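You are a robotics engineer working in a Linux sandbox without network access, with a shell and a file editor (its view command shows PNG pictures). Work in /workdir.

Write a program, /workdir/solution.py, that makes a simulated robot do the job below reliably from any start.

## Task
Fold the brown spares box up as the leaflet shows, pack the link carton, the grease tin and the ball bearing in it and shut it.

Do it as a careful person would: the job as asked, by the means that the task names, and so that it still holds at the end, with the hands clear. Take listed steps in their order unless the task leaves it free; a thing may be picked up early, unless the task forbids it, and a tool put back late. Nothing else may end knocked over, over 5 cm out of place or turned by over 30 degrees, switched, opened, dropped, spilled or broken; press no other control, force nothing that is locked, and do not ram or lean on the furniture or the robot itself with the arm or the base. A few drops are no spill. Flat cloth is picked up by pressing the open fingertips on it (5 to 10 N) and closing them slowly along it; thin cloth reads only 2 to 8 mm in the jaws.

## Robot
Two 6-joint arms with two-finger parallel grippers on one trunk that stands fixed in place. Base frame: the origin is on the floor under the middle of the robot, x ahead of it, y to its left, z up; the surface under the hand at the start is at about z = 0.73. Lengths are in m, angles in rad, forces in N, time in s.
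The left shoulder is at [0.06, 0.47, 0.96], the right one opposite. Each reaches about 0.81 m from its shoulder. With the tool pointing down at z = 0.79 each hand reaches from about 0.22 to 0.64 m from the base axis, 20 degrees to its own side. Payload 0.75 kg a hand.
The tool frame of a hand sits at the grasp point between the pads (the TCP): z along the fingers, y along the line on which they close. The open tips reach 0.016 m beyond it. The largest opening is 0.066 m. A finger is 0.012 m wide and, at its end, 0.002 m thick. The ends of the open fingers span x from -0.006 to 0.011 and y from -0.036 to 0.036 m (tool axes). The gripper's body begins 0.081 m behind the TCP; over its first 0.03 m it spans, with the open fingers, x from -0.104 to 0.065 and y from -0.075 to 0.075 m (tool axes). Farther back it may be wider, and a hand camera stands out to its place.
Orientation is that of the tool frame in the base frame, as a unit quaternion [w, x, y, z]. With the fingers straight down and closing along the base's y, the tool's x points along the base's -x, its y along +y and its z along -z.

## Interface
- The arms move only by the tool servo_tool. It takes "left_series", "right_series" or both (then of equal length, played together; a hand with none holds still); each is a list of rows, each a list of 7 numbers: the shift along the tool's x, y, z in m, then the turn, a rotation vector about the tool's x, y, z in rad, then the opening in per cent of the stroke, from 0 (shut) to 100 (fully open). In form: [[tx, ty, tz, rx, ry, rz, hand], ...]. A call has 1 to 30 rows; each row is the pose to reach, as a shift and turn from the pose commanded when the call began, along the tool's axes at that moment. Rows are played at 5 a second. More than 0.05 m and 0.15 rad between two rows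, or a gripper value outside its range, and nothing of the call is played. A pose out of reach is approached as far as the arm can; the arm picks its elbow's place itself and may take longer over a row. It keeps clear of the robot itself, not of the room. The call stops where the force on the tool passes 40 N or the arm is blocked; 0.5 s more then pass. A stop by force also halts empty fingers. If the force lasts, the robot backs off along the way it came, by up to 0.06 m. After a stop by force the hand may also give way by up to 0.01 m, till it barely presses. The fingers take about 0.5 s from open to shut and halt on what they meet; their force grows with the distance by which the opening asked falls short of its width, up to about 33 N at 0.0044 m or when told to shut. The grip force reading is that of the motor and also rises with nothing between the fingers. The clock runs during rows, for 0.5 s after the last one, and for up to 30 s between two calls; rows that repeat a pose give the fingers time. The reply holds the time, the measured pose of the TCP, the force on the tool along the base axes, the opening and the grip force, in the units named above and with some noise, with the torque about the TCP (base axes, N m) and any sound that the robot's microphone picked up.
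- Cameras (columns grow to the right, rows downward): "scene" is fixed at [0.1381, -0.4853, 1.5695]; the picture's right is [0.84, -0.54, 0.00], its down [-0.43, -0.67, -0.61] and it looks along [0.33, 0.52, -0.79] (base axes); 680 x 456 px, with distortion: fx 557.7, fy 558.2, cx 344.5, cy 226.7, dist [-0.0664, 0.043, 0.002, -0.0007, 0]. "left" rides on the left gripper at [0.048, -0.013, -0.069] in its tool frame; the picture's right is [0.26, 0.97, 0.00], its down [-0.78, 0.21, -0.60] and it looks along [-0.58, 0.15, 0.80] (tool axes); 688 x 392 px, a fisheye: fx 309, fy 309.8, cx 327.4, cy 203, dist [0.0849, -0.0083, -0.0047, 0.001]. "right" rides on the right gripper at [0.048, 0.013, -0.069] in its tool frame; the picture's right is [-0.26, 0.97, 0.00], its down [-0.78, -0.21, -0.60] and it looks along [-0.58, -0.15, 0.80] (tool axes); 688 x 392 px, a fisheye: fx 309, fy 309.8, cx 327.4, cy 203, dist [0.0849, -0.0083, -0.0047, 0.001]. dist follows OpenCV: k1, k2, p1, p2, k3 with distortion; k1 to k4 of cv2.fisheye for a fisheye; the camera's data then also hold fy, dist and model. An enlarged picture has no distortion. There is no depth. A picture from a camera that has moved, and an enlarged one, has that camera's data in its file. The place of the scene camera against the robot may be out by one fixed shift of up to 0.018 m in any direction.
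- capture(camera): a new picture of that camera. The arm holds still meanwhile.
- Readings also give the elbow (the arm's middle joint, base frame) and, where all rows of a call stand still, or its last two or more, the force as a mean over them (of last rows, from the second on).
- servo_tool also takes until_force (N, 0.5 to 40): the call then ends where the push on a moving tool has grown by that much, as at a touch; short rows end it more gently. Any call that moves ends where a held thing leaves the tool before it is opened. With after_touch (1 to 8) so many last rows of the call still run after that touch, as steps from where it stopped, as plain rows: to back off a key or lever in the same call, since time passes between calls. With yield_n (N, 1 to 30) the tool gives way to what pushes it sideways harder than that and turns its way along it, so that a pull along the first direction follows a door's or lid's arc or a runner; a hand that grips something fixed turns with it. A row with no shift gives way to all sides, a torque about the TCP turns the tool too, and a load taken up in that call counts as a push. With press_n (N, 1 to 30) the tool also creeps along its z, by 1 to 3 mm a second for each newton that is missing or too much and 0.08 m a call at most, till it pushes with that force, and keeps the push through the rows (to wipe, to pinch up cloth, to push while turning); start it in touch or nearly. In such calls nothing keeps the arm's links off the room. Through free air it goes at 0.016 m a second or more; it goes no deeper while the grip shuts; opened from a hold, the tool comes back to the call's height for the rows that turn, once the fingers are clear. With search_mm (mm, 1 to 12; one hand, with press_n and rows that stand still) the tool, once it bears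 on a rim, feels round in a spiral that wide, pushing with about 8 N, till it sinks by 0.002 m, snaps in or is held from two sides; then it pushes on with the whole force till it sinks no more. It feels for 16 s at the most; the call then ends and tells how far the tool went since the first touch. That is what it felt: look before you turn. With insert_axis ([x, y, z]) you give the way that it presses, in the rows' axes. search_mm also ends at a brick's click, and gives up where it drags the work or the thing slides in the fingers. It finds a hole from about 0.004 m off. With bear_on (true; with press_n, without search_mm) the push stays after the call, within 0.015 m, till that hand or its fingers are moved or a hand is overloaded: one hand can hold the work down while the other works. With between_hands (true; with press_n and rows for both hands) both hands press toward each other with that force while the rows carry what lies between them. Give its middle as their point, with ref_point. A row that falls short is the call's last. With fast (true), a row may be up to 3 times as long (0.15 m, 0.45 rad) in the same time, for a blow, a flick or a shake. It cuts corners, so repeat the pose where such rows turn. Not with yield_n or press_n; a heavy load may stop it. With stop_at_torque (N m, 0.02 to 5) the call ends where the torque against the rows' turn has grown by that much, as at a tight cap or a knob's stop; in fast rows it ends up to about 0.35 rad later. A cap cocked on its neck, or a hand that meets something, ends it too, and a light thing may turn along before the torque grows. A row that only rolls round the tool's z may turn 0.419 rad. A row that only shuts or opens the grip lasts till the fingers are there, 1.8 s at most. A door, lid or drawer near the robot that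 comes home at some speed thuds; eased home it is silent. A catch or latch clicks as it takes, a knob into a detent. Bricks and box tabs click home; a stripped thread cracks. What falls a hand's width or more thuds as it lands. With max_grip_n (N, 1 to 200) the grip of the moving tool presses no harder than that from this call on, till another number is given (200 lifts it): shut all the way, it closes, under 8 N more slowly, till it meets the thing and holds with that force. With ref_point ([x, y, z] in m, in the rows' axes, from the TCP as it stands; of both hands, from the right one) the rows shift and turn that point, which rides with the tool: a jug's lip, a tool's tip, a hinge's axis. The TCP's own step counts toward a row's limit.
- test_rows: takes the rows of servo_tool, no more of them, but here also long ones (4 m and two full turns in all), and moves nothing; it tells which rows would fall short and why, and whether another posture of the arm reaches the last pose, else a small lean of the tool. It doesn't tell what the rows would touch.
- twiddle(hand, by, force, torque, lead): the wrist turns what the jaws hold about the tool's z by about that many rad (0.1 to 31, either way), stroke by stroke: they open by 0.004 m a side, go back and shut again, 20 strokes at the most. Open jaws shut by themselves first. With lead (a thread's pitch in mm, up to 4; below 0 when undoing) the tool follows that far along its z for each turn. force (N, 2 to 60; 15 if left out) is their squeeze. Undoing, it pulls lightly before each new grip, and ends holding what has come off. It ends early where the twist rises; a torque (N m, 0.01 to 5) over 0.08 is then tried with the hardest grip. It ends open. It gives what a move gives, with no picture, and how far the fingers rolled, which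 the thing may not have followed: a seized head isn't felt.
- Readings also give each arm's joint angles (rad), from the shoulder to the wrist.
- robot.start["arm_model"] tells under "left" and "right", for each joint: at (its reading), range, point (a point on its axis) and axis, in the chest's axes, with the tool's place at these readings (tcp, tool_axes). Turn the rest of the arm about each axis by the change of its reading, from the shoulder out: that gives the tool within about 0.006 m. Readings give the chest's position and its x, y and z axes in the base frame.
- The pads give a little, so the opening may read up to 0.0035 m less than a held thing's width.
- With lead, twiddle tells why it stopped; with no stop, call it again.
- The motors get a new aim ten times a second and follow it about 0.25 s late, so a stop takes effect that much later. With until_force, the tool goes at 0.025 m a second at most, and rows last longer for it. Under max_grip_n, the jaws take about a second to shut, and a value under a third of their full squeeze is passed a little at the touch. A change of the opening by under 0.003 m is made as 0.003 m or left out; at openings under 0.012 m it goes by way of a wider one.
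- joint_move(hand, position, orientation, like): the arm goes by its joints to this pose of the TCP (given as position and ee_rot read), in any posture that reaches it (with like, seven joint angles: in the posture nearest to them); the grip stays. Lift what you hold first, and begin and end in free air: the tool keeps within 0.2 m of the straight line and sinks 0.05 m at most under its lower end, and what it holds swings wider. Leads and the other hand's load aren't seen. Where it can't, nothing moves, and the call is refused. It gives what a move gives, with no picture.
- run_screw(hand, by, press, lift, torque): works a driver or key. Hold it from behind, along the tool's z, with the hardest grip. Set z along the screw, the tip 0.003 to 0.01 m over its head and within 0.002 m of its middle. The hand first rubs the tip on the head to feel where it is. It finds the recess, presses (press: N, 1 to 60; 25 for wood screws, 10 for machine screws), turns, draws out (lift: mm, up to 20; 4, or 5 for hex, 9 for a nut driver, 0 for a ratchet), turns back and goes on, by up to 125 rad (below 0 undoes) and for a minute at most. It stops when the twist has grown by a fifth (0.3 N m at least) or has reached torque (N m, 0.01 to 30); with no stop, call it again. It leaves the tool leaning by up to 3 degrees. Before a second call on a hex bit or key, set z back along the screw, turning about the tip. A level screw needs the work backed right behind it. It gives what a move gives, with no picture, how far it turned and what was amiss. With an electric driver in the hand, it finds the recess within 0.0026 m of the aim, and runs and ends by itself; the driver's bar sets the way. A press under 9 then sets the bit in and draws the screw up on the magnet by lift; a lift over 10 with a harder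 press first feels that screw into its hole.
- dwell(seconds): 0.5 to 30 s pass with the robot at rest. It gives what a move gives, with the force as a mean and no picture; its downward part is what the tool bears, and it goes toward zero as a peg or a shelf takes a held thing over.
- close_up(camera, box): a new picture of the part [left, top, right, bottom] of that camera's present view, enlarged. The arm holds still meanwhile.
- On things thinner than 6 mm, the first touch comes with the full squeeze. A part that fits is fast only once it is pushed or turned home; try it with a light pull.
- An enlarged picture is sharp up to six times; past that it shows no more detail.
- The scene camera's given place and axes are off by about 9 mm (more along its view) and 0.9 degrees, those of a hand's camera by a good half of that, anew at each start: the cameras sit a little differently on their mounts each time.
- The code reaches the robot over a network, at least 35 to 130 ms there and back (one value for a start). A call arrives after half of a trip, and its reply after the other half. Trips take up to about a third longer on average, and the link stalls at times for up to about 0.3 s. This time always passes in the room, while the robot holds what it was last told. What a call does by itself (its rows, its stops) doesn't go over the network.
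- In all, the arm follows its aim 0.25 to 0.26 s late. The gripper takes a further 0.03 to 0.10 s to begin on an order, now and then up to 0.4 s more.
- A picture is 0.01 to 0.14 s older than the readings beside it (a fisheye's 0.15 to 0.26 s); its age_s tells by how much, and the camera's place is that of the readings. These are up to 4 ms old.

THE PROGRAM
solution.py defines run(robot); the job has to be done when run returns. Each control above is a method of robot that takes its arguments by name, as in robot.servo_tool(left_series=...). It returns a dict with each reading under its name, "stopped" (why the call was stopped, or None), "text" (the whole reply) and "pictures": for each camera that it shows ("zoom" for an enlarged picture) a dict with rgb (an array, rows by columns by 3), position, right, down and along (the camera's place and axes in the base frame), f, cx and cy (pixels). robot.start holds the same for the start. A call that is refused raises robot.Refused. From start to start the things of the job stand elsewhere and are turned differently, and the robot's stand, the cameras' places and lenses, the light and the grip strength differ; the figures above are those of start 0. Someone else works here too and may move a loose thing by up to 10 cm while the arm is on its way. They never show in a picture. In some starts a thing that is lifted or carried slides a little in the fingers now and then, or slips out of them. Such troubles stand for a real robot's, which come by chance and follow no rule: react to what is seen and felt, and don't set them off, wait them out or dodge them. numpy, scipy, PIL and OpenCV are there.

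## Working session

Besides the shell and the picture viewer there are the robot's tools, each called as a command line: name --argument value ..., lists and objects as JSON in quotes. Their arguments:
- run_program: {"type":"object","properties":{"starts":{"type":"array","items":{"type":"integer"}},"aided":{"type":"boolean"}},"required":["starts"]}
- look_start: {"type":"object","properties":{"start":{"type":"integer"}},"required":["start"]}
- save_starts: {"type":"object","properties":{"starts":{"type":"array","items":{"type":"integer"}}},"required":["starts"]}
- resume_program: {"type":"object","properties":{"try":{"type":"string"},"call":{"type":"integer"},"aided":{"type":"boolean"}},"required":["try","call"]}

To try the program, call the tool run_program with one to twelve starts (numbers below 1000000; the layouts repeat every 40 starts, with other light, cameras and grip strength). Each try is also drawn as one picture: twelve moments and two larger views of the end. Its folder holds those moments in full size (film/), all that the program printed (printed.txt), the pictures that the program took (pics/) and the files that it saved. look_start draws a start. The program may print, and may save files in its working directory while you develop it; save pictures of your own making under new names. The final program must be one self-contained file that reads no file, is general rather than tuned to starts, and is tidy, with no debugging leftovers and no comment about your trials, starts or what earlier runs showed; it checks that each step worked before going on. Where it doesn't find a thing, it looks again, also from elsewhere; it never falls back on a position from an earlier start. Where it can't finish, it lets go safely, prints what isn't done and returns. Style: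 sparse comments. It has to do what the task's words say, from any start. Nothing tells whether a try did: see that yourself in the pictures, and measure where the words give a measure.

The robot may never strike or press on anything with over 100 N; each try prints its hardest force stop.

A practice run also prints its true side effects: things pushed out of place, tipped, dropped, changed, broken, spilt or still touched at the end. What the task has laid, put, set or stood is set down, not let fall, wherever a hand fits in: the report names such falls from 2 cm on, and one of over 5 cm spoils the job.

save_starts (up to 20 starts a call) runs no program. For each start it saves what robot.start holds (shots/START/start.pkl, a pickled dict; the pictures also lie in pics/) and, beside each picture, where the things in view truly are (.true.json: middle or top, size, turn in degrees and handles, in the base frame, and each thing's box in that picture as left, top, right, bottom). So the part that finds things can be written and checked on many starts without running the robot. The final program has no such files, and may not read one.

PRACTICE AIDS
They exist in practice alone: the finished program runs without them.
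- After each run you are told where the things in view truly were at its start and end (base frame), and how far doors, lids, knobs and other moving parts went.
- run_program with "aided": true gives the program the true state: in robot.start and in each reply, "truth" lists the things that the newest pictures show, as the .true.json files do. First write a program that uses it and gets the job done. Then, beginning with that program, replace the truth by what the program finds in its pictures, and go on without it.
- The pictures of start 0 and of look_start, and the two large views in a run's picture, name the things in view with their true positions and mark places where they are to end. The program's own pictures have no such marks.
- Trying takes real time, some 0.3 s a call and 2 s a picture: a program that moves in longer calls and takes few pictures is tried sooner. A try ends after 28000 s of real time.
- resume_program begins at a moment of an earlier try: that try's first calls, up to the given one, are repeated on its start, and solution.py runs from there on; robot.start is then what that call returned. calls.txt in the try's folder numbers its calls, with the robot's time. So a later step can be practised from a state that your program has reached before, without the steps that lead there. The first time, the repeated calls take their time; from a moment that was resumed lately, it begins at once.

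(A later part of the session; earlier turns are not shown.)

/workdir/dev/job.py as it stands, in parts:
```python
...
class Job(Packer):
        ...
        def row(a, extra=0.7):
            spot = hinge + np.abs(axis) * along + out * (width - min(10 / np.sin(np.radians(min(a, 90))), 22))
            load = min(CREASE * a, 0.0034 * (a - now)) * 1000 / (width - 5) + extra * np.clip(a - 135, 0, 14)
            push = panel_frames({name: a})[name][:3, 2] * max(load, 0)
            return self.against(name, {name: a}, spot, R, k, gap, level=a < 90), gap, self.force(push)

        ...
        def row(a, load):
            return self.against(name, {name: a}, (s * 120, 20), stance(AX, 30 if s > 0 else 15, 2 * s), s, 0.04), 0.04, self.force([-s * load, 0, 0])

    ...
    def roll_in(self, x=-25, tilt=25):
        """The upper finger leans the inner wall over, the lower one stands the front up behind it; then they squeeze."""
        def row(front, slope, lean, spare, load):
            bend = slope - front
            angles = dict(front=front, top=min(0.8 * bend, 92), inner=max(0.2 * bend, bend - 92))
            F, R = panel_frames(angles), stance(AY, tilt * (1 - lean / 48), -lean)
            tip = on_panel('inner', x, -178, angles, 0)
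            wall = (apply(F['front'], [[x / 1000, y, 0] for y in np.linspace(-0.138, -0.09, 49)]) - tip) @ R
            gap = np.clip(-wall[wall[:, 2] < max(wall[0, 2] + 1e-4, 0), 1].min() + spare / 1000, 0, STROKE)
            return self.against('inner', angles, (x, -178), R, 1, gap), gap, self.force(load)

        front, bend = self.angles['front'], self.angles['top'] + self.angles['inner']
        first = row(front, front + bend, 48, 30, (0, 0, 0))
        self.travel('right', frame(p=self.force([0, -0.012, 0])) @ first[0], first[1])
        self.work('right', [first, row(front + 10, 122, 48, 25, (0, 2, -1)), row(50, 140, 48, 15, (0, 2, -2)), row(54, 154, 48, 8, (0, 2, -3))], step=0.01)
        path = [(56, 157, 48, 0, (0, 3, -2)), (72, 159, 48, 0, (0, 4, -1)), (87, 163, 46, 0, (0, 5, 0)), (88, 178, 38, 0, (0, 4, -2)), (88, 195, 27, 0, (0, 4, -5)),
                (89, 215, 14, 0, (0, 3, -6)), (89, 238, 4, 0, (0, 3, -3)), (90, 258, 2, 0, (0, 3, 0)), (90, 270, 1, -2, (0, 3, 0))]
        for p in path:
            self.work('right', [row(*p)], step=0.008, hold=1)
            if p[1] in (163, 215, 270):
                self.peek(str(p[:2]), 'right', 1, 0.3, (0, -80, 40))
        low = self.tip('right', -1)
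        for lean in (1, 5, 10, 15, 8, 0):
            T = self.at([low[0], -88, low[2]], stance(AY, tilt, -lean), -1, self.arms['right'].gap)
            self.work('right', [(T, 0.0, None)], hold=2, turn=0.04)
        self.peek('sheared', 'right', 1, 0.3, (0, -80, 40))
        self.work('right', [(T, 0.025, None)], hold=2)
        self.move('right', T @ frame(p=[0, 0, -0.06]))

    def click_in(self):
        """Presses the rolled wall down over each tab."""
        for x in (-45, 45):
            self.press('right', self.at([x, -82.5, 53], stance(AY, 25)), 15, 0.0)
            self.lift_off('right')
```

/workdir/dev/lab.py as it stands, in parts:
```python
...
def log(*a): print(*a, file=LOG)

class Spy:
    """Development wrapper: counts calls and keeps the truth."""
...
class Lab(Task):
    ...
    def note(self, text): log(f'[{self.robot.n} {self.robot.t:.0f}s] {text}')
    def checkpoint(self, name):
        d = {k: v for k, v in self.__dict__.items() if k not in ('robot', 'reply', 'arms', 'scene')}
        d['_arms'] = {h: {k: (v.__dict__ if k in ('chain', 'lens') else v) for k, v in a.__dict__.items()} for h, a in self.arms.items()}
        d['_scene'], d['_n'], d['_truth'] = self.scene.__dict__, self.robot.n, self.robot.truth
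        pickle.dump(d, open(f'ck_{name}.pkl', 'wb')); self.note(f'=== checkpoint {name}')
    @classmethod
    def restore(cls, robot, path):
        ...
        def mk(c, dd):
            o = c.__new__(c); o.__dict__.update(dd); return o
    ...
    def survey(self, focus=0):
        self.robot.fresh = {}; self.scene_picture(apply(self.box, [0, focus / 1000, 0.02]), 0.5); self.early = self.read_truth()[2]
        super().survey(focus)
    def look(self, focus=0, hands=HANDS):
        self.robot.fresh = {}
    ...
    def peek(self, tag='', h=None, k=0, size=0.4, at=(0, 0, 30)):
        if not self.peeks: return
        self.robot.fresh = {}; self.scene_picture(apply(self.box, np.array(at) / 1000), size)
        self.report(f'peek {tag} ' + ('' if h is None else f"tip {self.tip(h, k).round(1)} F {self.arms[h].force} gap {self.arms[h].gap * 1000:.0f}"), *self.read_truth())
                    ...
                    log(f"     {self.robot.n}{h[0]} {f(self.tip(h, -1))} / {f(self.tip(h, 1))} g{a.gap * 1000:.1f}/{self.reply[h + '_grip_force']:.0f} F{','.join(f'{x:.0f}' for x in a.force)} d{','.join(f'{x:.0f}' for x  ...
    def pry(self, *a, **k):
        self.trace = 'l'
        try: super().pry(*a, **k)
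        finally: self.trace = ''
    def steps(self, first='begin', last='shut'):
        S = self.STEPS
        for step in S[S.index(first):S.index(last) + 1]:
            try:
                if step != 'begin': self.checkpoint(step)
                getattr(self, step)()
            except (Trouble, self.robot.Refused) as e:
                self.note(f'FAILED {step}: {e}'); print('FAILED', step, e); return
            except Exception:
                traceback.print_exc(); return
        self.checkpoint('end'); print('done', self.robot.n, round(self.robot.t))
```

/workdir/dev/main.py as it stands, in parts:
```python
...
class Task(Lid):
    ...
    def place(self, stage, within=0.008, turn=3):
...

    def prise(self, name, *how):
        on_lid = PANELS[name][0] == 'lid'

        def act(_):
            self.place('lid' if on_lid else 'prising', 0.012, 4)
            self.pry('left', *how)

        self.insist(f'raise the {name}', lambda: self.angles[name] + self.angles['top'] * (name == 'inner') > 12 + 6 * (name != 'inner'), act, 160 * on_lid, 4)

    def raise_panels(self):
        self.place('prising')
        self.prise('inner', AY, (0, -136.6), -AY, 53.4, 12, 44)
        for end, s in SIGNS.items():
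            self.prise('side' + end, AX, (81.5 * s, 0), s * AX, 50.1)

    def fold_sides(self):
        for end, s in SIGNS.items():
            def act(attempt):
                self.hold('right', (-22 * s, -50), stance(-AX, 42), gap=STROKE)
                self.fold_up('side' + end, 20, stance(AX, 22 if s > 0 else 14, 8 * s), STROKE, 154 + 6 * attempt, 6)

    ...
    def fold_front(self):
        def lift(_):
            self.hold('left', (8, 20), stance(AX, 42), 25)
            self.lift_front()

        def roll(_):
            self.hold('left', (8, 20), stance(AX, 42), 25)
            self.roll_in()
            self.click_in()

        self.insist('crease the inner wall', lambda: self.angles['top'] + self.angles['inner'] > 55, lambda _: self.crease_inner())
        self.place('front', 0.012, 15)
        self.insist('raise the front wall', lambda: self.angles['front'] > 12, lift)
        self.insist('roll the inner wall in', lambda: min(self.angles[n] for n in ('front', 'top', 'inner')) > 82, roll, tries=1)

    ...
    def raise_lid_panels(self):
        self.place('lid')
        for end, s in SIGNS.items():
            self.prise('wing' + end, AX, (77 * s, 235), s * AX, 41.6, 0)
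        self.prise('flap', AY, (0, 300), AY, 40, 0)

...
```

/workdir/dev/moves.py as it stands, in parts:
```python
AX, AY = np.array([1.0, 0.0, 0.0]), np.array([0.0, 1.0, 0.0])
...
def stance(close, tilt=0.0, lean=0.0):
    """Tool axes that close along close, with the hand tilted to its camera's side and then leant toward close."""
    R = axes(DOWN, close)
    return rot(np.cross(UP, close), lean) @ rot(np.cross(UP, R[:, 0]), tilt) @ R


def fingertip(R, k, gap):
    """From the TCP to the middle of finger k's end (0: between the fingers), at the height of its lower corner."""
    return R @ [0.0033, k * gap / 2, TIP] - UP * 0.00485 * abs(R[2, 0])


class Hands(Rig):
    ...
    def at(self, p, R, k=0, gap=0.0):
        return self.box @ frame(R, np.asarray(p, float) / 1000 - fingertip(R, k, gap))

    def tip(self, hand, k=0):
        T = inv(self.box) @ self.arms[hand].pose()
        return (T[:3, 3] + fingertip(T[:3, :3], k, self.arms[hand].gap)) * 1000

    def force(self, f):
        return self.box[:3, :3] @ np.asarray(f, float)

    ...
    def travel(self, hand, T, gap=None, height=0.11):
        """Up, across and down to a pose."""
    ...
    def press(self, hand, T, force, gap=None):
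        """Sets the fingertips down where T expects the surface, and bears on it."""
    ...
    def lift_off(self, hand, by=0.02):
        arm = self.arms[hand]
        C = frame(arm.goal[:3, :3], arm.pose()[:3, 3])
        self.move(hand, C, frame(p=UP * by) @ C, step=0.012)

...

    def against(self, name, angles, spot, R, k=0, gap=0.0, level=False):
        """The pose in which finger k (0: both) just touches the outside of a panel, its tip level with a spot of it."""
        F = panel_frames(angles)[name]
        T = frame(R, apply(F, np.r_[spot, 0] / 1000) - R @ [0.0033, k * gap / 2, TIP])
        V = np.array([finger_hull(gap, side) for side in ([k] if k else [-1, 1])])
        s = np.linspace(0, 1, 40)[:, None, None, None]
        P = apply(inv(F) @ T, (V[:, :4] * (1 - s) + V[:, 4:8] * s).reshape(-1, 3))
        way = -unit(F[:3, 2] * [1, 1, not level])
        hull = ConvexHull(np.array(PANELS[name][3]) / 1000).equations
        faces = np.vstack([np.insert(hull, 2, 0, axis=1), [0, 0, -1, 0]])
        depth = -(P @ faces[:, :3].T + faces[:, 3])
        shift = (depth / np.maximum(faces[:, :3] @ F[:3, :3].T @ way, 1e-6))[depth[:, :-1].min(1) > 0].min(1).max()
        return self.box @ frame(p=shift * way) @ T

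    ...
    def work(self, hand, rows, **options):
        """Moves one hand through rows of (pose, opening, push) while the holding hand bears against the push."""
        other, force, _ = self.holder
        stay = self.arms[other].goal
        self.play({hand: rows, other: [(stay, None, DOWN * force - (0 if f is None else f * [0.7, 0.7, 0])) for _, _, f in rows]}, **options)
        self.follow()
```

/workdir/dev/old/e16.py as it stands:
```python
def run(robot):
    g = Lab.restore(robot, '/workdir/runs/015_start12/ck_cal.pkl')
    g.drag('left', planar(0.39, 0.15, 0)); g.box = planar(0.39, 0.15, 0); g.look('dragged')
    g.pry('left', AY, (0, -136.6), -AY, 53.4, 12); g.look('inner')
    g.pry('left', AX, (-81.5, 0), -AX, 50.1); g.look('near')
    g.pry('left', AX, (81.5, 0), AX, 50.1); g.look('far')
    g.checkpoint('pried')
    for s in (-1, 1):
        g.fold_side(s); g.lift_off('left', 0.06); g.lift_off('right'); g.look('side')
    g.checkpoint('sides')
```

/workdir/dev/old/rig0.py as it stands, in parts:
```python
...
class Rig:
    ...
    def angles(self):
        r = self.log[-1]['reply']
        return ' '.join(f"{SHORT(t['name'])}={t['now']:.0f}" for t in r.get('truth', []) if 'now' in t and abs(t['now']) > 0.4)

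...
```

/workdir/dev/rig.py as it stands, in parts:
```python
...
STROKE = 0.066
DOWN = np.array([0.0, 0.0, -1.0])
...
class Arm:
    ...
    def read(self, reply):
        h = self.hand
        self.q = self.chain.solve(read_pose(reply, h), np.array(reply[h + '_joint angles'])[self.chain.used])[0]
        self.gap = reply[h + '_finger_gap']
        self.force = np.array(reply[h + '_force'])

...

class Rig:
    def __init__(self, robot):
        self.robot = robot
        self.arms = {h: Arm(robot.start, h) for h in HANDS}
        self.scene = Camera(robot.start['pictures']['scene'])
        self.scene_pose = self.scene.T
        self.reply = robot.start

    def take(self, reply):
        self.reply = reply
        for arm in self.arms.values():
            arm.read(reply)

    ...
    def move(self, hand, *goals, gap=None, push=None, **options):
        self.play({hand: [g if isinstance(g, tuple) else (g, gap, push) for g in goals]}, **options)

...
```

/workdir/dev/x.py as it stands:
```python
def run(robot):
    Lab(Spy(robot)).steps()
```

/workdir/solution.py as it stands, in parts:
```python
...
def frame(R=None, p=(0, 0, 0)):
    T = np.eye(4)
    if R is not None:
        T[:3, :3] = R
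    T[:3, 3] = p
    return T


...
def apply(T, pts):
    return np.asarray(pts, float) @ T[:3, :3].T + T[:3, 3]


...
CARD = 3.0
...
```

View /workdir/pics/m.png

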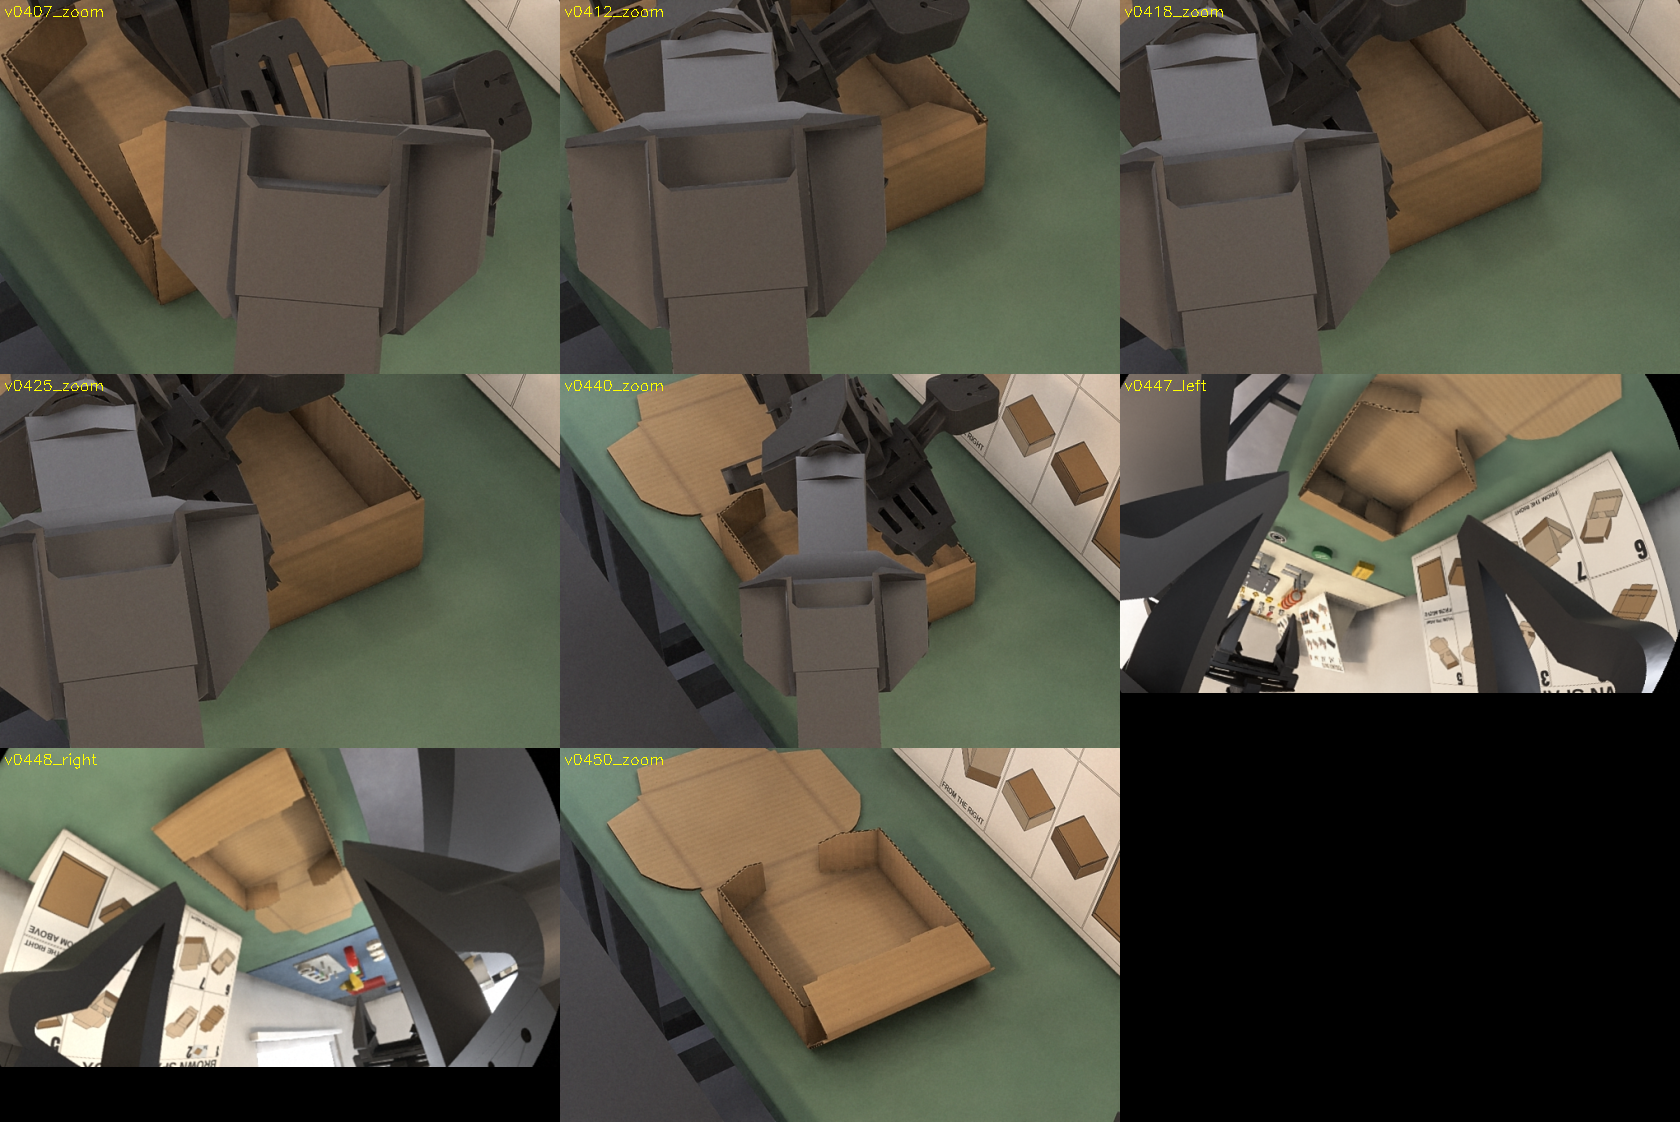

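```bash
cd /workdir; cat > pt.py <<'E'
import sys,re
for run in sys.argv[1:]:
    L=open(f'runs/{run}/log.txt').read().split('\n'); cur=[]; name=''
    for l in L:
        if 'raise the' in l: name=l.split('] ')[1]
        if re.match(r'     \d+l ',l) or (cur and 'TEXT' in l): cur.append(l.strip())
        elif cur and 'look' in l:
            print(run[-2:],name,'=>',l.split('|',1)[1]); 
            k=[i for i,c in enumerate(cur) if not re.search(r'/0 ',c) and 'TEXT' not in c and float(re.search(r'/(\d+) F',c)[1])>2]
            k0=k[0] if k else len(cur)-5
            for c in cur[max(k0-2,0):-2]: print('     ',c[:110])
            cur=[]
E
python3 pt.py 069_start25 069_start38
```

```text
25 raise the inner #0 =>  inner=16  | off -5 23 -1.3
      135l 0.0,-190.3,1.8 / 0.0,-124.6,6.8 g65.9/0 F4,-7,-2 d-0,-0,2 r0.2,-0.3,-0.0
      136l -0.1,-189.8,1.7 / 0.0,-124.3,4.2 g65.5/0 F2,-7,18 d-0,-0,1 r0.0,-0.0,0.1
      137l -0.2,-189.4,1.7 / -0.1,-124.3,4.2 g65.2/10 F2,-7,19 d-0,-1,1 r0.0,-0.0,0.1
      138l -0.5,-183.5,20.7 / -0.2,-126.6,4.5 g59.1/7 F2,-7,14 d-0,0,-0 r-0.0,0.1,0.3
      139l -2.3,-160.6,37.0 / -2.2,-128.5,6.1 g44.6/10 F-0,-6,13 d-2,1,-3 r-0.1,0.3,0.2
25 raise the side- #0 =>  side-=16  | off 5 1 -0.0
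      168l -136.9,-2.0,0.9 / -71.2,-2.8,5.9 g65.9/0 F-6,5,9 d-5,-2,1 r0.1,-0.1,0.7
      169l -135.5,-2.1,1.3 / -70.8,-2.7,3.8 g64.8/0 F-8,4,23 d-4,-2,1 r-0.0,0.0,0.5
      170l -131.6,-1.9,1.4 / -70.4,-2.4,3.8 g61.2/10 F-6,-0,24 d-3,-2,1 r-0.1,-0.2,0.4
      171l -127.6,-2.1,20.5 / -70.2,-2.6,4.2 g59.7/10 F-7,3,23 d1,-0,0 r-0.2,0.1,0.5
      172l -96.3,0.2,20.0 / -79.9,0.3,5.4 g22.0/0 F-1,-1,8 d3,3,-10 r-0.5,0.0,-0.2
25 raise the side- #1 =>    | off 4 -0 -0.3
      186l -135.6,-1.6,1.1 / -69.9,-2.0,6.3 g65.9/0 F-3,2,2 d-4,-2,1 r-0.1,-0.1,0.4
      187l -134.1,-1.3,1.3 / -69.1,-1.5,3.7 g65.0/0 F-7,3,18 d-3,-1,1 r0.1,-0.0,0.1
      188l -129.0,-1.2,1.5 / -69.2,-1.4,3.9 g59.9/11 F-5,-1,17 d-1,-1,1 r-0.2,-0.1,0.1
      189l -125.2,-0.9,17.3 / -80.4,-1.1,4.2 g46.7/6 F-5,0,13 d-5,0,-1 r0.3,0.4,0.3
25 raise the side- #2 =>    | off 5 0 0.3
      216l -138.9,1.4,0.9 / -73.1,-0.0,5.5 g65.9/1 F-9,8,13 d-7,1,1 r0.5,0.5,1.2
      217l -136.9,0.9,1.5 / -72.8,0.4,3.8 g64.2/0 F-9,4,22 d-6,1,1 r0.1,0.4,0.5
      218l -128.5,0.8,1.7 / -72.6,0.3,3.7 g56.0/11 F-8,3,21 d-3,0,1 r0.1,0.4,0.5
      219l -124.9,0.8,17.7 / -78.8,0.5,4.1 g48.1/11 F-7,1,18 d-3,0,-0 r0.5,0.3,0.3
25 raise the side- #3 =>    | off 3 1 0.0
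      234l -136.6,-1.9,1.0 / -70.9,-3.0,5.9 g65.9/0 F-6,4,8 d-5,-3,1 r0.3,0.2,1.0
      235l -135.6,-1.5,1.4 / -70.5,-2.1,3.8 g65.2/0 F-6,1,18 d-4,-2,1 r0.1,-0.2,0.6
      236l -129.3,-1.1,1.4 / -71.3,-1.9,3.8 g58.0/11 F-4,-4,15 d-2,-1,1 r-0.1,-0.2,0.8
      237l -125.1,-1.1,16.8 / -82.3,-1.6,4.2 g44.6/10 F-7,2,16 d-5,0,-1 r0.3,0.2,0.7
38 raise the inner #0 =>  inner=14 ? | off -2 15 -1.0
      122l -0.3,-190.6,0.1 / -0.3,-124.7,4.8 g66.0/0 F3,-6,-3 d-0,-1,0 r0.4,-0.0,-0.0
      123l 0.0,-189.7,0.6 / -0.1,-124.3,3.0 g65.5/0 F2,-8,20 d-0,0,0 r0.0,-0.1,-0.1
      124l -0.1,-189.2,0.7 / -0.1,-124.1,2.9 g65.1/9 F2,-9,17 d-0,-1,0 r0.3,-0.1,-0.0
      125l -0.4,-184.9,20.6 / -0.1,-123.6,3.3 g63.7/10 F0,-4,21 d-0,1,0 r-0.3,0.1,0.3
      126l -2.6,-162.4,38.5 / -2.4,-127.0,4.5 g49.0/10 F-0,-5,17 d-2,1,-2 r-0.1,0.4,0.3
38 raise the side- #0 =>    | off -2 1 -0.5
      155l -134.0,-1.2,-0.8 / -68.2,-1.5,4.3 g66.0/0 F-3,2,2 d-2,-1,-1 r0.1,0.0,0.3
      156l -132.8,0.0,1.1 / -67.7,-0.3,3.4 g65.1/0 F-8,3,20 d-1,-0,0 r0.2,0.3,0.3
      157l -129.5,-0.2,1.4 / -67.7,-0.5,3.6 g61.9/10 F-5,-1,20 d-1,-0,1 r0.1,0.1,0.3
      158l -105.1,2.0,12.0 / -75.5,2.1,3.6 g30.8/0 F1,-1,7 d7,2,-4 r-0.3,-0.3,-0.2
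38 raise the side- #1 =>  side-=21 ? | off 5 -0 0.1
      171l -132.6,0.2,-1.5 / -67.4,0.0,3.8 g65.5/0 F-2,2,1 d-1,0,-1 r-0.1,-0.1,0.1
      172l -132.3,0.6,0.9 / -67.3,0.5,3.5 g65.1/0 F-4,2,20 d-1,1,0 r-0.1,0.3,0.0
      173l -129.3,1.0,0.9 / -67.0,0.9,3.4 g62.3/10 F-5,-0,22 d-0,1,0 r-0.1,0.1,0.0
      174l -125.6,0.8,20.2 / -66.9,0.6,3.9 g61.0/9 F-5,0,18 d0,-0,0 r-0.5,0.0,0.1
      175l -111.5,0.2,37.8 / -75.8,0.0,5.0 g48.5/6 F-6,1,17 d-5,-1,-1 r0.6,0.5,0.2
38 raise the side+ #0 =>  side+=18 ? | off -5 2 0.3
      188l 68.1,0.0,5.9 / 133.9,-0.1,1.2 g66.0/0 F6,-4,-1 d2,-0,1 r-0.4,-0.2,0.1
      189l 68.2,0.6,4.0 / 133.5,0.6,1.7 g65.3/0 F8,-2,21 d2,1,1 r-0.2,-0.0,-0.0
      190l 67.9,0.4,4.3 / 131.8,0.5,2.1 g63.9/10 F6,-0,19 d2,0,1 r-0.2,-0.2,-0.1
      191l 67.7,0.7,4.7 / 127.7,0.9,21.4 g62.3/10 F6,-2,18 d-0,0,0 r0.4,0.1,-0.1
      192l 70.6,1.8,5.1 / 88.7,1.6,20.7 g23.9/0 F2,-0,10 d-10,2,-11 r1.1,0.4,0.6
38 raise the side+ #1 =>  side+=29 ? | off -13 1 0.8
      207l 68.0,0.3,6.9 / 133.8,0.5,1.9 g66.0/0 F4,-3,-2 d2,0,2 r-0.2,-0.1,-0.1
      208l 67.5,1.4,4.2 / 133.2,1.7,1.6 g65.8/0 F5,-2,20 d1,1,1 r0.0,0.2,-0.3
      209l 68.8,1.4,4.2 / 129.1,1.7,1.9 g60.3/10 F4,-0,21 d1,2,1 r-0.0,-0.0,-0.3
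      210l 70.0,1.8,4.4 / 123.6,1.9,19.7 g55.7/9 F5,-1,16 d-1,0,-0 r0.0,-0.1,-0.1
      211l 71.6,4.0,5.8 / 103.8,4.3,34.4 g43.0/10 F6,-2,14 d-2,3,-3 r0.3,0.2,-0.4
```

```bash
cd /workdir; cat > mkx.py <<'E'
"""mkx.py run:checkpoint[:code] ... -> dev/x.py that resumes each; whole runs use steps()."""
import sys,pickle,os,re
rows=[]
for a in sys.argv[1:]:
    run,ck,*code=a.split(':',2); path=f'/workdir/runs/{run}/ck_{ck}.pkl'; n=pickle.load(open(path,'rb'))['_n']
    t=float([l for l in open(f'runs/{run}/calls.txt') if l.split()[0]==str(n)][0].split()[1])
    rows.append((t,path,code[0] if code else f"g.steps('{ck}')")); print(run,'call',n,'t',t)
open('dev/x.py','w').write(f'''RESUMES = {rows!r}
def run(robot):
    t = robot.start['time']
    if t < 1: return Lab(Spy(robot)).steps()
    _, path, code = min(RESUMES, key=lambda r: abs(r[0] - t)); g = Lab.restore(robot, path); log(path, t)
    exec(code, {{**globals(), 'g': g}})
''')
os.system('./mk.sh lab x')
E
python3 - <<'E'
m=open('dev/moves.py').read()
a=m.index("    def pry("); b=m.index("    def against(")
m=m[:a]+'''    def pry(self, close, hinge, out, length, tilt=0, dip=2.2):
        """Raises a flat panel: one finger bears on the card behind the crease, the other squeezes the edge, and the hand rolls."""
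        arm, out = self.arms['left'], np.asarray(out, float)
        k = -int(np.sign(np.dot(close, out)))
        span = min(length + 19, 66) / 1000
        spot = np.r_[hinge, CARD] + (length + 3.5 - span * 1000) * out
        load = DOWN * 26 - self.force(out * 4)

        def pose(lean, gap):
            return self.at(spot, stance(close, tilt, k * lean), k, gap)

        self.press('left', pose(-dip, span), 0, span)
        spot = self.tip('left', k)
        self.move('left', pose(-dip, span), push=load, hold=1)
        self.move('left', pose(-dip, span - 0.004), gap=0, push=load, hold=6, max_grip_n=8)
        spot, held = self.tip('left', k), arm.gap
        for leans, pace in (((4, 10, 16), 0.02), ((25, 34, 42), 0.035)):
            if arm.gap * 1000 < length + 3:
                break
            self.move('left', *[pose(a, held - 0.001 * length * (a / 140) ** 2) for a in leans], gap=0, push=load, turn=pace)
        R = arm.goal[:3, :3]
        T = frame(R, apply(self.box, self.tip('left', k) / 1000) - fingertip(R, k, STROKE))
        self.move('left', T, gap=STROKE, push=DOWN * 5, hold=1, max_grip_n=200)
        self.move('left', T @ frame(p=[0, 0, -0.03]), step=0.012)

'''+m[b:]
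open('dev/moves.py','w').write(m)
t=open('dev/main.py').read()
t=t.replace("def prise(self, name, *how):","def prise(self, name, close, hinge, out, length, tilt=0):").replace("        def act(_):\n            self.place('lid' if","        def act(attempt):\n            self.place('lid' if")
t=t.replace("self.pry('left', *how)","self.pry(close, hinge, out, length, tilt, (2.2, 1.7, 2.7, 2.2)[attempt])").replace("53.4, 12, 44)","53.4, 12)").replace("41.6, 0)","41.6)").replace("AY, 40, 0)","AY, 40)")
t=t.replace("> 12 + 6 * (name != 'inner')","> 12 + 3 * (name != 'inner')")
t=t.replace("""            self.roll_in()
            self.click_in()""","""            self.roll_in()""").replace("roll, tries=1)","roll)")
open('dev/main.py','w').write(t)
j=open('dev/job.py').read()
a=j.index("        front, bend = self.angles['front'], self.angles['top'] + self.angles['inner']\n        first")
j=j[:a]+'''        front, slope = self.angles['front'], sum(self.angles[n] for n in ('front', 'top', 'inner'))
        first = row(front, slope, 48, 30, (0, 0, 0))
        self.travel('right', frame(p=self.force([0, -0.012, 0.012 * (slope > 130)])) @ first[0], first[1])
        start = [(front + 10, 122, 25, 1), (50, 140, 15, 2), (54, 154, 8, 3)]
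        self.work('right', [first] + [row(max(f, front), max(a, slope), 48, spare, (0, 2, -down)) for f, a, spare, down in start], step=0.01)
        path = [(56, 157, 48, 0, (0, 3, -2)), (72, 159, 48, 0, (0, 4, -1)), (87, 163, 46, 0, (0, 5, 0)), (88, 178, 38, 0, (0, 4, -2)), (88, 195, 27, 0, (0, 4, -5)),
                (89, 215, 14, 0, (0, 3, -6)), (89, 238, 4, 0, (0, 3, -3)), (90, 258, 2, 0, (0, 3, 0)), (90, 270, 1, -2, (0, 3, 0))]
        for f, a, *rest in path:
            self.work('right', [row(max(f, front), max(a, slope), *rest)], step=0.008, hold=1)
            if a in (163, 215, 270):
                self.peek(str((f, a)), 'right', 1, 0.3, (0, -80, 40))
        low = self.tip('right', -1)
        self.clicks = 0
        for lean in (1, 6, 11, 4, -3, -8, -13):
            T = self.at([low[0], -88, low[2]], stance(AY, tilt, -lean), -1, self.arms['right'].gap)
            self.work('right', [(T, 0.0, self.force([0, 0, 4 * min(lean, 0) / 5]))], hold=2, turn=0.04)
            self.peek(f'lean {lean}', 'right', 1, 0.3, (0, -80, 40))
            if self.clicks >= 2:
                break
        self.work('right', [(T, 0.025, None)], hold=2)
        self.move('right', T @ frame(p=[0, 0, -0.06]))
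        self.peek('out', 'right', 1, 0.3, (0, -80, 40))
        for x in (-45, 45):
            if self.clicks < 2:
                self.press('right', self.at([x, -81, 53], stance(AY, 25)), 15, 0.0)
                self.peek('pressed', 'right', 1, 0.3, (0, -80, 40))
                self.lift_off('right')
'''
open('dev/job.py','w').write(j)
r=open('dev/rig.py').read()
r=r.replace("class Rig:\n","class Rig:\n    clicks = 0\n\n").replace("        self.reply = reply\n        for arm","        self.reply = reply\n        self.clicks += sum(line.count('click') for line in reply['text'].splitlines() if line.startswith('heard'))\n        for arm")
open('dev/rig.py','w').write(r)
b=open('dev/lab.py').read()
b=b.replace("    def steps(self,","""    def survey2(self): pass
    def steps(self,""").replace("    def survey2(self): pass\n","")
b=b.replace("        super().survey(focus)\n","        super().survey(focus); self.checkpoint(str(self.robot.n), True)\n").replace("def checkpoint(self, name):","def checkpoint(self, name, quiet=False):").replace("self.note(f'=== checkpoint {name}')","quiet or self.note(f'=== checkpoint {name}')")
open('dev/lab.py','w').write(b)
E
grep -n "heard" -r runs/047_start12/solution.py | cut -c1-200
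python3 mkx.py 069_start25:raise_panels 069_start38:raise_panels 069_start12:fold_front
```

```text
970:                if 'sound' in line.lower() or 'heard' in line.lower(): print('  SOUND', self.n, line[:150])
built
069_start25 call 90 t 131.3
069_start38 call 82 t 118.9
069_start12 call 348 t 636.4
```

resume_program --try "069_start12" --call 348 --aided true

```text
start 12: the program ran to its end; ended at 855 s after 134 calls; force stops 2, the hardest at 54 N; side effects: none; picture: runs/070_start12/film.png
truly, at the start (base frame, m): brown spares box middle [0.421, 0.032, 0.731], turned -1.0 degrees; link carton middle [0.562, -0.223, 0.739], turned -148.0 degrees; brown spares box inside top [0.421, 0.034, 0.733], turned -1.0 degrees; grease tin middle [0.316, -0.218, 0.739], turned 109.0 degrees; ball bearing middle [0.461, -0.201, 0.739], turned -28.0 degrees; brown spares box left side middle [0.314, 0.034, 0.731], turned to 0.0 degrees (shut 90.0, open 0.0); brown spares box left back ear middle [0.316, 0.145, 0.731], turned to 0.0 degrees (shut 90.0, open 0.0); brown spares box back wall middle [0.423, 0.144, 0.731], turned to -0.0 degrees (shut 90.0, open 0.0); wheel fork middle [0.404, -0.439, 0.751], turned -88.0 degrees; brown spares box left front ear middle [0.312, -0.078, 0.731], turned to -0.0 degrees (shut 90.0, open 0.0); brown spares box left lid wing middle [0.329, 0.255, 0.731], turned to 0.0 degrees (shut 90.0, open 0.0); brown spares box inner wall middle [0.417, -0.136, 0.731], turned to 0.0 degrees (shut 90.0, open 0.0); brown spares box front wall middle [0.418, -0.08, 0.731], turned to -0.0 degrees (shut 90.0, open 0.0); brown spares box lid middle [0.425, 0.25, 0.731], turned to 0.0 degrees (shut 90.0, open 0.0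); wheel fork middle [0.274, -0.437, 0.751], turned -92.0 degrees; wheel fork middle [0.404, -0.509, 0.751], turned -93.0 degrees
truly, at the end (base frame, m): brown spares box middle [0.389, 0.107, 0.732], turned -1.0 degrees; link carton middle [0.533, -0.24, 0.739], turned -148.0 degrees; brown spares box inside top [0.389, 0.109, 0.733], turned -1.0 degrees; grease tin middle [0.316, -0.218, 0.739], turned 109.0 degrees; ball bearing middle [0.416, -0.241, 0.739], turned -29.0 degrees; wheel fork middle [0.274, -0.511, 0.751], turned -87.0 degrees; wheel fork middle [0.274, -0.437, 0.751], turned -92.0 degrees; wheel fork middle [0.404, -0.509, 0.751], turned -93.0 degrees; polish bottle middle [0.4, 0.668, 0.77], turned -90.0 degrees; brown spares box lid flap middle [0.394, 0.428, 0.732], turned to 0.2 degrees (shut 90.0, open 0.0); wheel fork middle [0.404, -0.439, 0.751], turned -88.0 degrees; felt wheel middle [0.322, 0.704, 0.739], turned 90.0 degrees; brown spares box left lid wing middle [0.296, 0.331, 0.732], turned to 0.1 degrees (shut 90.0, open 0.0); compound bar middle [0.405, 0.739, 0.766], turned -98.0 degrees; brown spares box lid middle [0.392, 0.326, 0.731], turned to -0.0 degrees (shut 90.0, open 0.0); felt wheel middle [0.322, 0.787, 0.739], turned 90.0 degrees
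truly, parts that move: brown spares box left side turns from 90 (shut) to 0 (open) degrees: 0 at the start, 0 to 156.3 on the way, 89.5 at the end; brown spares box left back ear turns from 90 (shut) to 0 (open) degrees: 0 at the start, -63.7 to 130.7 on the way, 67 at the end; brown spares box back wall turns from 90 (shut) to 0 (open) degrees: -0 at the start, -0 to 0.5 on the way, -0 at the end; brown spares box left front ear turns from 90 (shut) to 0 (open) degrees: -0 at the start, -63.7 to 140.2 on the way, 89.6 at the end; brown spares box left lid wing turns from 90 (shut) to 0 (open) degrees: 0 at the start, 0 to 0.1 on the way, 0.1 at the end; brown spares box inner wall turns from 90 (shut) to 0 (open) degrees: 0 at the start, 0 to 106.4 on the way, 98.9 at the end; brown spares box front wall turns from 90 (shut) to 0 (open) degrees: -0 at the start, -0.2 to 92 on the way, 89.5 at the end; brown spares box lid turns from 90 (shut) to 0 (open) degrees: 0 at the start, 0 to 0 on the way, -0 at the end
FAILED fold_front could not roll the inner wall in
```

resume_program --try "069_start25" --call 90 --aided true

```text
start 25: the program ran to its end; ended at 951 s after 445 calls; force stops 2, the hardest at 50 N; side effects: none; picture: runs/071_start25/film.png
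truly, at the start (base frame, m): brown spares box middle [0.387, 0.058, 0.731], turned 17.0 degrees; link carton middle [0.507, -0.158, 0.739], turned 128.0 degrees; brown spares box inside top [0.387, 0.059, 0.733], turned 17.0 degrees; grease tin middle [0.309, -0.201, 0.739], turned -51.0 degrees; ball bearing middle [0.648, -0.13, 0.739], turned -22.0 degrees; brown spares box back wall middle [0.355, 0.165, 0.731], turned to -0.0 degrees (shut 90.0, open 0.0); brown spares box left side middle [0.285, 0.027, 0.731], turned to 0.0 degrees (shut 90.0, open 0.0); brown spares box left back ear middle [0.253, 0.134, 0.731], turned to 0.0 degrees (shut 90.0, open 0.0); brown spares box right side middle [0.489, 0.088, 0.731], turned to -0.0 degrees (shut 90.0, open 0.0); brown spares box right back ear middle [0.457, 0.195, 0.731], turned to 0.0 degrees (shut 90.0, open 0.0); brown spares box front wall middle [0.419, -0.049, 0.731], turned to -0.0 degrees (shut 90.0, open 0.0); brown spares box inner wall middle [0.436, -0.103, 0.731], turned to -0.0 degrees (shut 90.0, open 0.0); brown spares box left front ear middle [0.318, -0.081, 0.731], turned to -0.0 degrees (shut 90.0, open 0.0); brown spares box wall top middle [0.427, -0.076, 0.731], turned to -0.0 degrees (shut 90.0, open 0.0); brown spares box lid middle [0.324, 0.267, 0.731], turned to -0.0 degrees (shut 90.0, open 0.0); wheel fork middle [0.404, -0.389, 0.751], turned -88.0 degrees
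truly, at the end (base frame, m): brown spares box middle [0.404, 0.111, 0.732], turned 1.0 degrees; link carton middle [0.416, -0.226, 0.739], turned 128.0 degrees; brown spares box inside top [0.404, 0.112, 0.733], turned 1.0 degrees; grease tin middle [0.3, -0.231, 0.739], turned -51.0 degrees; ball bearing middle [0.534, -0.227, 0.739], turned -34.0 degrees; wheel fork middle [0.274, -0.461, 0.751], turned -87.0 degrees; wheel fork middle [0.274, -0.387, 0.751], turned -92.0 degrees; wheel fork middle [0.404, -0.459, 0.751], turned -93.0 degrees; brown spares box lid flap middle [0.4, 0.431, 0.732], turned to 0.3 degrees (shut 90.0, open 0.0); wheel fork middle [0.404, -0.389, 0.751], turned -88.0 degrees; brown spares box left lid wing middle [0.305, 0.331, 0.732], turned to 0.2 degrees (shut 90.0, open 0.0); brown spares box lid middle [0.401, 0.329, 0.731], turned to 0.0 degrees (shut 90.0, open 0.0); brown spares box right lid wing middle [0.497, 0.333, 0.732], turned to 0.1 degrees (shut 90.0, open 0.0); brown spares box left back ear middle [0.346, 0.204, 0.757], turned to 66.5 degrees (shut 90.0, open 0.0); brown spares box back wall middle [0.402, 0.222, 0.731], turned to -0.0 degrees (shut 90.0, open 0.0); skate leaflet middle [0.629, -0.71, 0.863], turned -90.0 degrees
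truly, parts that move: brown spares box back wall turns from 90 (shut) to 0 (open) degrees: -0 at the start, -0 to 0.2 on the way, -0 at the end; brown spares box left side turns from 90 (shut) to 0 (open) degrees: 0 at the start, 0 to 157.7 on the way, 88.8 at the end; brown spares box left back ear turns from 90 (shut) to 0 (open) degrees: 0 at the start, -68.2 to 129.7 on the way, 66.5 at the end; brown spares box right side turns from 90 (shut) to 0 (open) degrees: -0 at the start, -0 to 158.5 on the way, 88.8 at the end; brown spares box right back ear turns from 90 (shut) to 0 (open) degrees: 0 at the start, -70.4 to 138.8 on the way, 71.6 at the end; brown spares box front wall turns from 90 (shut) to 0 (open) degrees: -0 at the start, -1.5 to 92.2 on the way, 89.5 at the end; brown spares box inner wall turns from 90 (shut) to 0 (open) degrees: -0 at the start, -0 to 115.3 on the way, 100.2 at the end; brown spares box left front ear turns from 90 (shut) to 0 (open) degrees: -0 at the start, -68.3 to 138.3 on the way, 89.6 at the end
FAILED fold_front could not roll the inner wall in
```

```bash
cd /workdir; cut -c1-200 runs/070_start12/log.txt | tail -42; python3 pt.py 071_start25; grep -v '^     [0-9]*l ' runs/071_start25/log.txt | cut -c1-200 | sed -n '/roll the inner wall in #0/,/#1/p'
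```

```text
[425 756s]   peek out tip [-49.9 -56.8  93.8] F [-0.1 -0.1 -1.1] gap 25 |  ??? | off 1 -0 -0.2
[438 774s]   look (0.391 0.106 -1) |  ? | off 1 -1 -0.2
[438 774s] roll the inner wall in #1
  TEXT 444 stops so far: 1, the hardest at 52 N
  TEXT 444 stopped in row 3 (right hand): the force on the tool passed its limit at 52 N (the readings are from after the stop); the commanded pose is now the measured one
[444 789s] TROUBLE stopped in row 3 (right hand): the force on the tool passed its limit at 52 N (the readings are from after the stop); the commanded pose is now the measured one
  TEXT 445 stops so far: 1, the hardest at 52 N
  TEXT 446 stops so far: 1, the hardest at 52 N
  TEXT 447 stops so far: 1, the hardest at 52 N
  TEXT 448 stops so far: 1, the hardest at 52 N
  TEXT 450 stops so far: 1, the hardest at 52 N
  TEXT 451 stops so far: 1, the hardest at 52 N
  TEXT 452 stops so far: 1, the hardest at 52 N
  TEXT 453 stops so far: 1, the hardest at 52 N
  TEXT 454 stops so far: 1, the hardest at 52 N
  TEXT 455 stops so far: 1, the hardest at 52 N
  TEXT 456 stops so far: 1, the hardest at 52 N
  TEXT 459 stops so far: 1, the hardest at 52 N
[460 815s]   look (0.394 0.107 -1) |  ? | off 3 1 0.3
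[460 815s] roll the inner wall in #2
  TEXT 461 stops so far: 1, the hardest at 52 N
  TEXT 462 stops so far: 1, the hardest at 52 N
  TEXT 463 stops so far: 1, the hardest at 52 N
  TEXT 464 stops so far: 1, the hardest at 52 N
  TEXT 465 stops so far: 1, the hardest at 52 N
  TEXT 466 stops so far: 2, the hardest at 54 N
  TEXT 466 stopped in row 3 (right hand): the force on the tool passed its limit at 54 N (the readings are from after the stop); the commanded pose is now the measured one
[466 829s] TROUBLE stopped in row 3 (right hand): the force on the tool passed its limit at 54 N (the readings are from after the stop); the commanded pose is now the measured one
  TEXT 467 stops so far: 2, the hardest at 54 N
  TEXT 468 stops so far: 2, the hardest at 54 N
  TEXT 469 stops so far: 2, the hardest at 54 N
  TEXT 470 stops so far: 2, the hardest at 54 N
  TEXT 472 stops so far: 2, the hardest at 54 N
  TEXT 473 stops so far: 2, the hardest at 54 N
  TEXT 474 stops so far: 2, the hardest at 54 N
  TEXT 475 stops so far: 2, the hardest at 54 N
  TEXT 476 stops so far: 2, the hardest at 54 N
  TEXT 477 stops so far: 2, the hardest at 54 N
  TEXT 478 stops so far: 2, the hardest at 54 N
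  TEXT 481 stops so far: 2, the hardest at 54 N
[482 855s]   look (0.396 0.108 -1) | inner=99 ? | off 3 0 0.3
[482 855s] FAILED fold_front: could not roll the inner wall in
25 raise the inner #0 =>  inner=11 top=4  | off -1 10 -0.1
      134l 0.8,-193.1,2.1 / 1.0,-127.2,4.3 g65.9/0 F-0,-0,3 d1,0,3 r0.3,-0.1,0.1
      135l 1.0,-192.2,1.4 / 1.1,-127.2,3.8 g65.0/0 F3,-11,27 d0,1,-0 r0.1,-0.0,0.1
      136l 1.0,-191.2,1.3 / 1.1,-127.4,3.7 g63.8/5 F3,-10,29 d0,-1,-1 r0.0,-0.0,0.1
      137l 0.8,-186.4,21.1 / 1.0,-126.6,4.4 g62.1/7 F2,-8,24 d-0,1,0 r-0.4,0.2,0.3
      138l 0.6,-169.0,41.9 / 0.8,-128.4,5.3 g54.7/6 F2,-8,18 d-0,1,0 r0.1,0.3,0.3
25 raise the side- #0 =>    | off 0 2 0.1
      150l -135.3,0.2,1.5 / -69.9,0.3,4.1 g65.4/0 F-3,4,8 d-1,0,3 r-0.0,0.2,-0.1
      151l -134.4,0.7,1.2 / -69.5,0.1,4.0 g65.0/0 F-4,-2,27 d1,0,-0 r-0.3,-0.1,0.5
      152l -131.6,0.8,1.3 / -69.7,0.2,3.9 g61.9/8 F-4,-2,24 d0,0,-0 r-0.3,-0.1,0.6
      153l -109.3,1.1,14.7 / -70.4,1.0,4.3 g40.3/0 F2,-4,16 d9,1,-3 r-1.0,-0.6,0.1
25 raise the side- #1 =>    | off -0 1 -0.1
      191l -134.3,-0.7,2.0 / -68.9,-0.9,4.0 g65.5/0 F-2,4,7 d0,-1,3 r-0.0,-0.1,0.2
      192l -134.0,-0.6,1.7 / -68.6,-0.8,3.9 g65.4/0 F-4,-1,25 d1,0,-0 r-0.2,0.0,0.2
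      193l -131.5,-0.5,2.0 / -68.6,-0.7,3.9 g62.9/7 F-4,-2,22 d-0,0,-0 r-0.0,0.2,0.2
      194l -111.3,0.4,15.3 / -69.7,0.3,4.0 g43.1/0 F2,-2,15 d8,1,-3 r-0.9,-0.5,0.1
25 raise the side- #2 =>  side-=22  | off 11 2 0.4
      206l -133.7,-0.1,1.0 / -67.9,-0.1,4.4 g65.9/1 F-4,6,9 d1,-0,3 r-0.2,0.1,0.0
      207l -133.7,0.0,1.0 / -68.1,0.0,3.8 g65.7/0 F-1,-5,25 d0,0,-0 r0.2,-0.2,-0.0
      208l -133.6,0.0,1.0 / -68.8,0.1,3.8 g64.8/6 F-4,-3,26 d-2,0,-1 r0.2,-0.2,-0.0
      209l -128.5,0.4,20.8 / -68.5,0.0,4.2 g62.3/6 F-5,2,23 d1,0,-0 r-0.6,0.2,0.3
      210l -113.0,0.3,41.1 / -72.6,0.4,5.2 g54.0/5 F-5,-1,22 d-2,0,-1 r-0.4,0.1,-0.0
25 raise the side+ #0 =>  side+=24  | off -16 4 -0.6
      239l 68.4,-0.6,3.9 / 134.3,-0.5,1.5 g65.9/0 F-1,0,6 d-1,-1,3 r-0.1,-0.1,-0.1
      240l 66.9,-0.1,4.0 / 132.2,0.1,1.1 g65.4/0 F6,0,29 d-2,1,-0 r0.3,0.0,-0.2
      241l 67.2,-0.1,3.9 / 131.3,0.1,1.1 g64.2/6 F6,-1,28 d-0,1,-0 r0.3,0.0,-0.2
      242l 66.5,0.0,4.3 / 124.4,0.5,20.8 g60.2/7 F10,-4,22 d-2,0,-0 r0.1,-0.4,-0.4
      243l 65.2,0.3,4.9 / 107.1,0.8,41.9 g55.9/6 F9,-4,24 d-3,1,-0 r0.5,-0.3,-0.5
[442 806s] roll the inner wall in #0
[452 825s]   peek (87, 163) tip [-24.6 -48.9  67.2] F [ -4.8 -11.7   4.3] gap 56 | fear+=103 fear-=103 front=92 inner=15 top=53 ??? | off 1 -1 1.0
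  TEXT 454 stopped in row 4 (right hand): the held thing left the tool; the commanded pose is now the measured one
[457 830s]   peek (89, 215) tip [-21.8 -48.5  48.6] F [ -8.6 -16.4  14.2] gap 40 | fear+=100 fear-=100 inner=66 side+=83 side-=83 top=37 ??? | off 2 -1 0.4
[461 835s]   peek (90, 270) tip [-18.  -74.8  31.7] F [ -8.  -17.1   8.7] gap 12 | fear+=92 fear-=92 front=90 inner=97 side+=88 side-=88 top=72 ??? | off 2 -1 0.3
[463 837s]   peek lean 1 tip [-18.3 -76.6  32.6] F [ -0.5  -0.9 -10.6] gap 11 | fear+=90 fear-=90 inner=102 ??? | off 2 -0 0.1
[465 838s]   peek lean 6 tip [-18.2 -77.8  33. ] F [ 3.4  7.8 -8.1] gap 9 | inner=112 top=68 ??? | off 2 -0 0.3
[467 840s]   peek lean 11 tip [-18.2 -76.9  33.9] F [ 2.4  7.4 -8. ] gap 10 | inner=115 top=61 ??? | off 2 -0 0.4
[469 842s]   peek lean 4 tip [-18.8 -78.7  32.8] F [ -6.1 -10.1  -1.9] gap 9 | inner=109 top=71 ??? | off 2 -1 0.1
[471 844s]   peek lean -3 tip [-18.9 -78.7  31.9] F [-2.8 -8.5 -3.8] gap 9 | inner=105 top=76 ??? | off 2 -1 0.1
  TEXT 472 heard: click, click
[473 846s]   peek lean -8 tip [-18.6 -78.7  31.4] F [-4.2 -9.8  2.2] gap 10 | inner=101 top=80 ??? | off 2 -1 0.2
[476 848s]   peek out tip [-38.7 -61.4  97.7] F [ 0.3  0.5 -2.1] gap 25 |  ??? | off 2 -1 0.2
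[489 867s]   look (0.400 0.104 -1) |   | off 2 -1 0.2
[489 867s] roll the inner wall in #1
```

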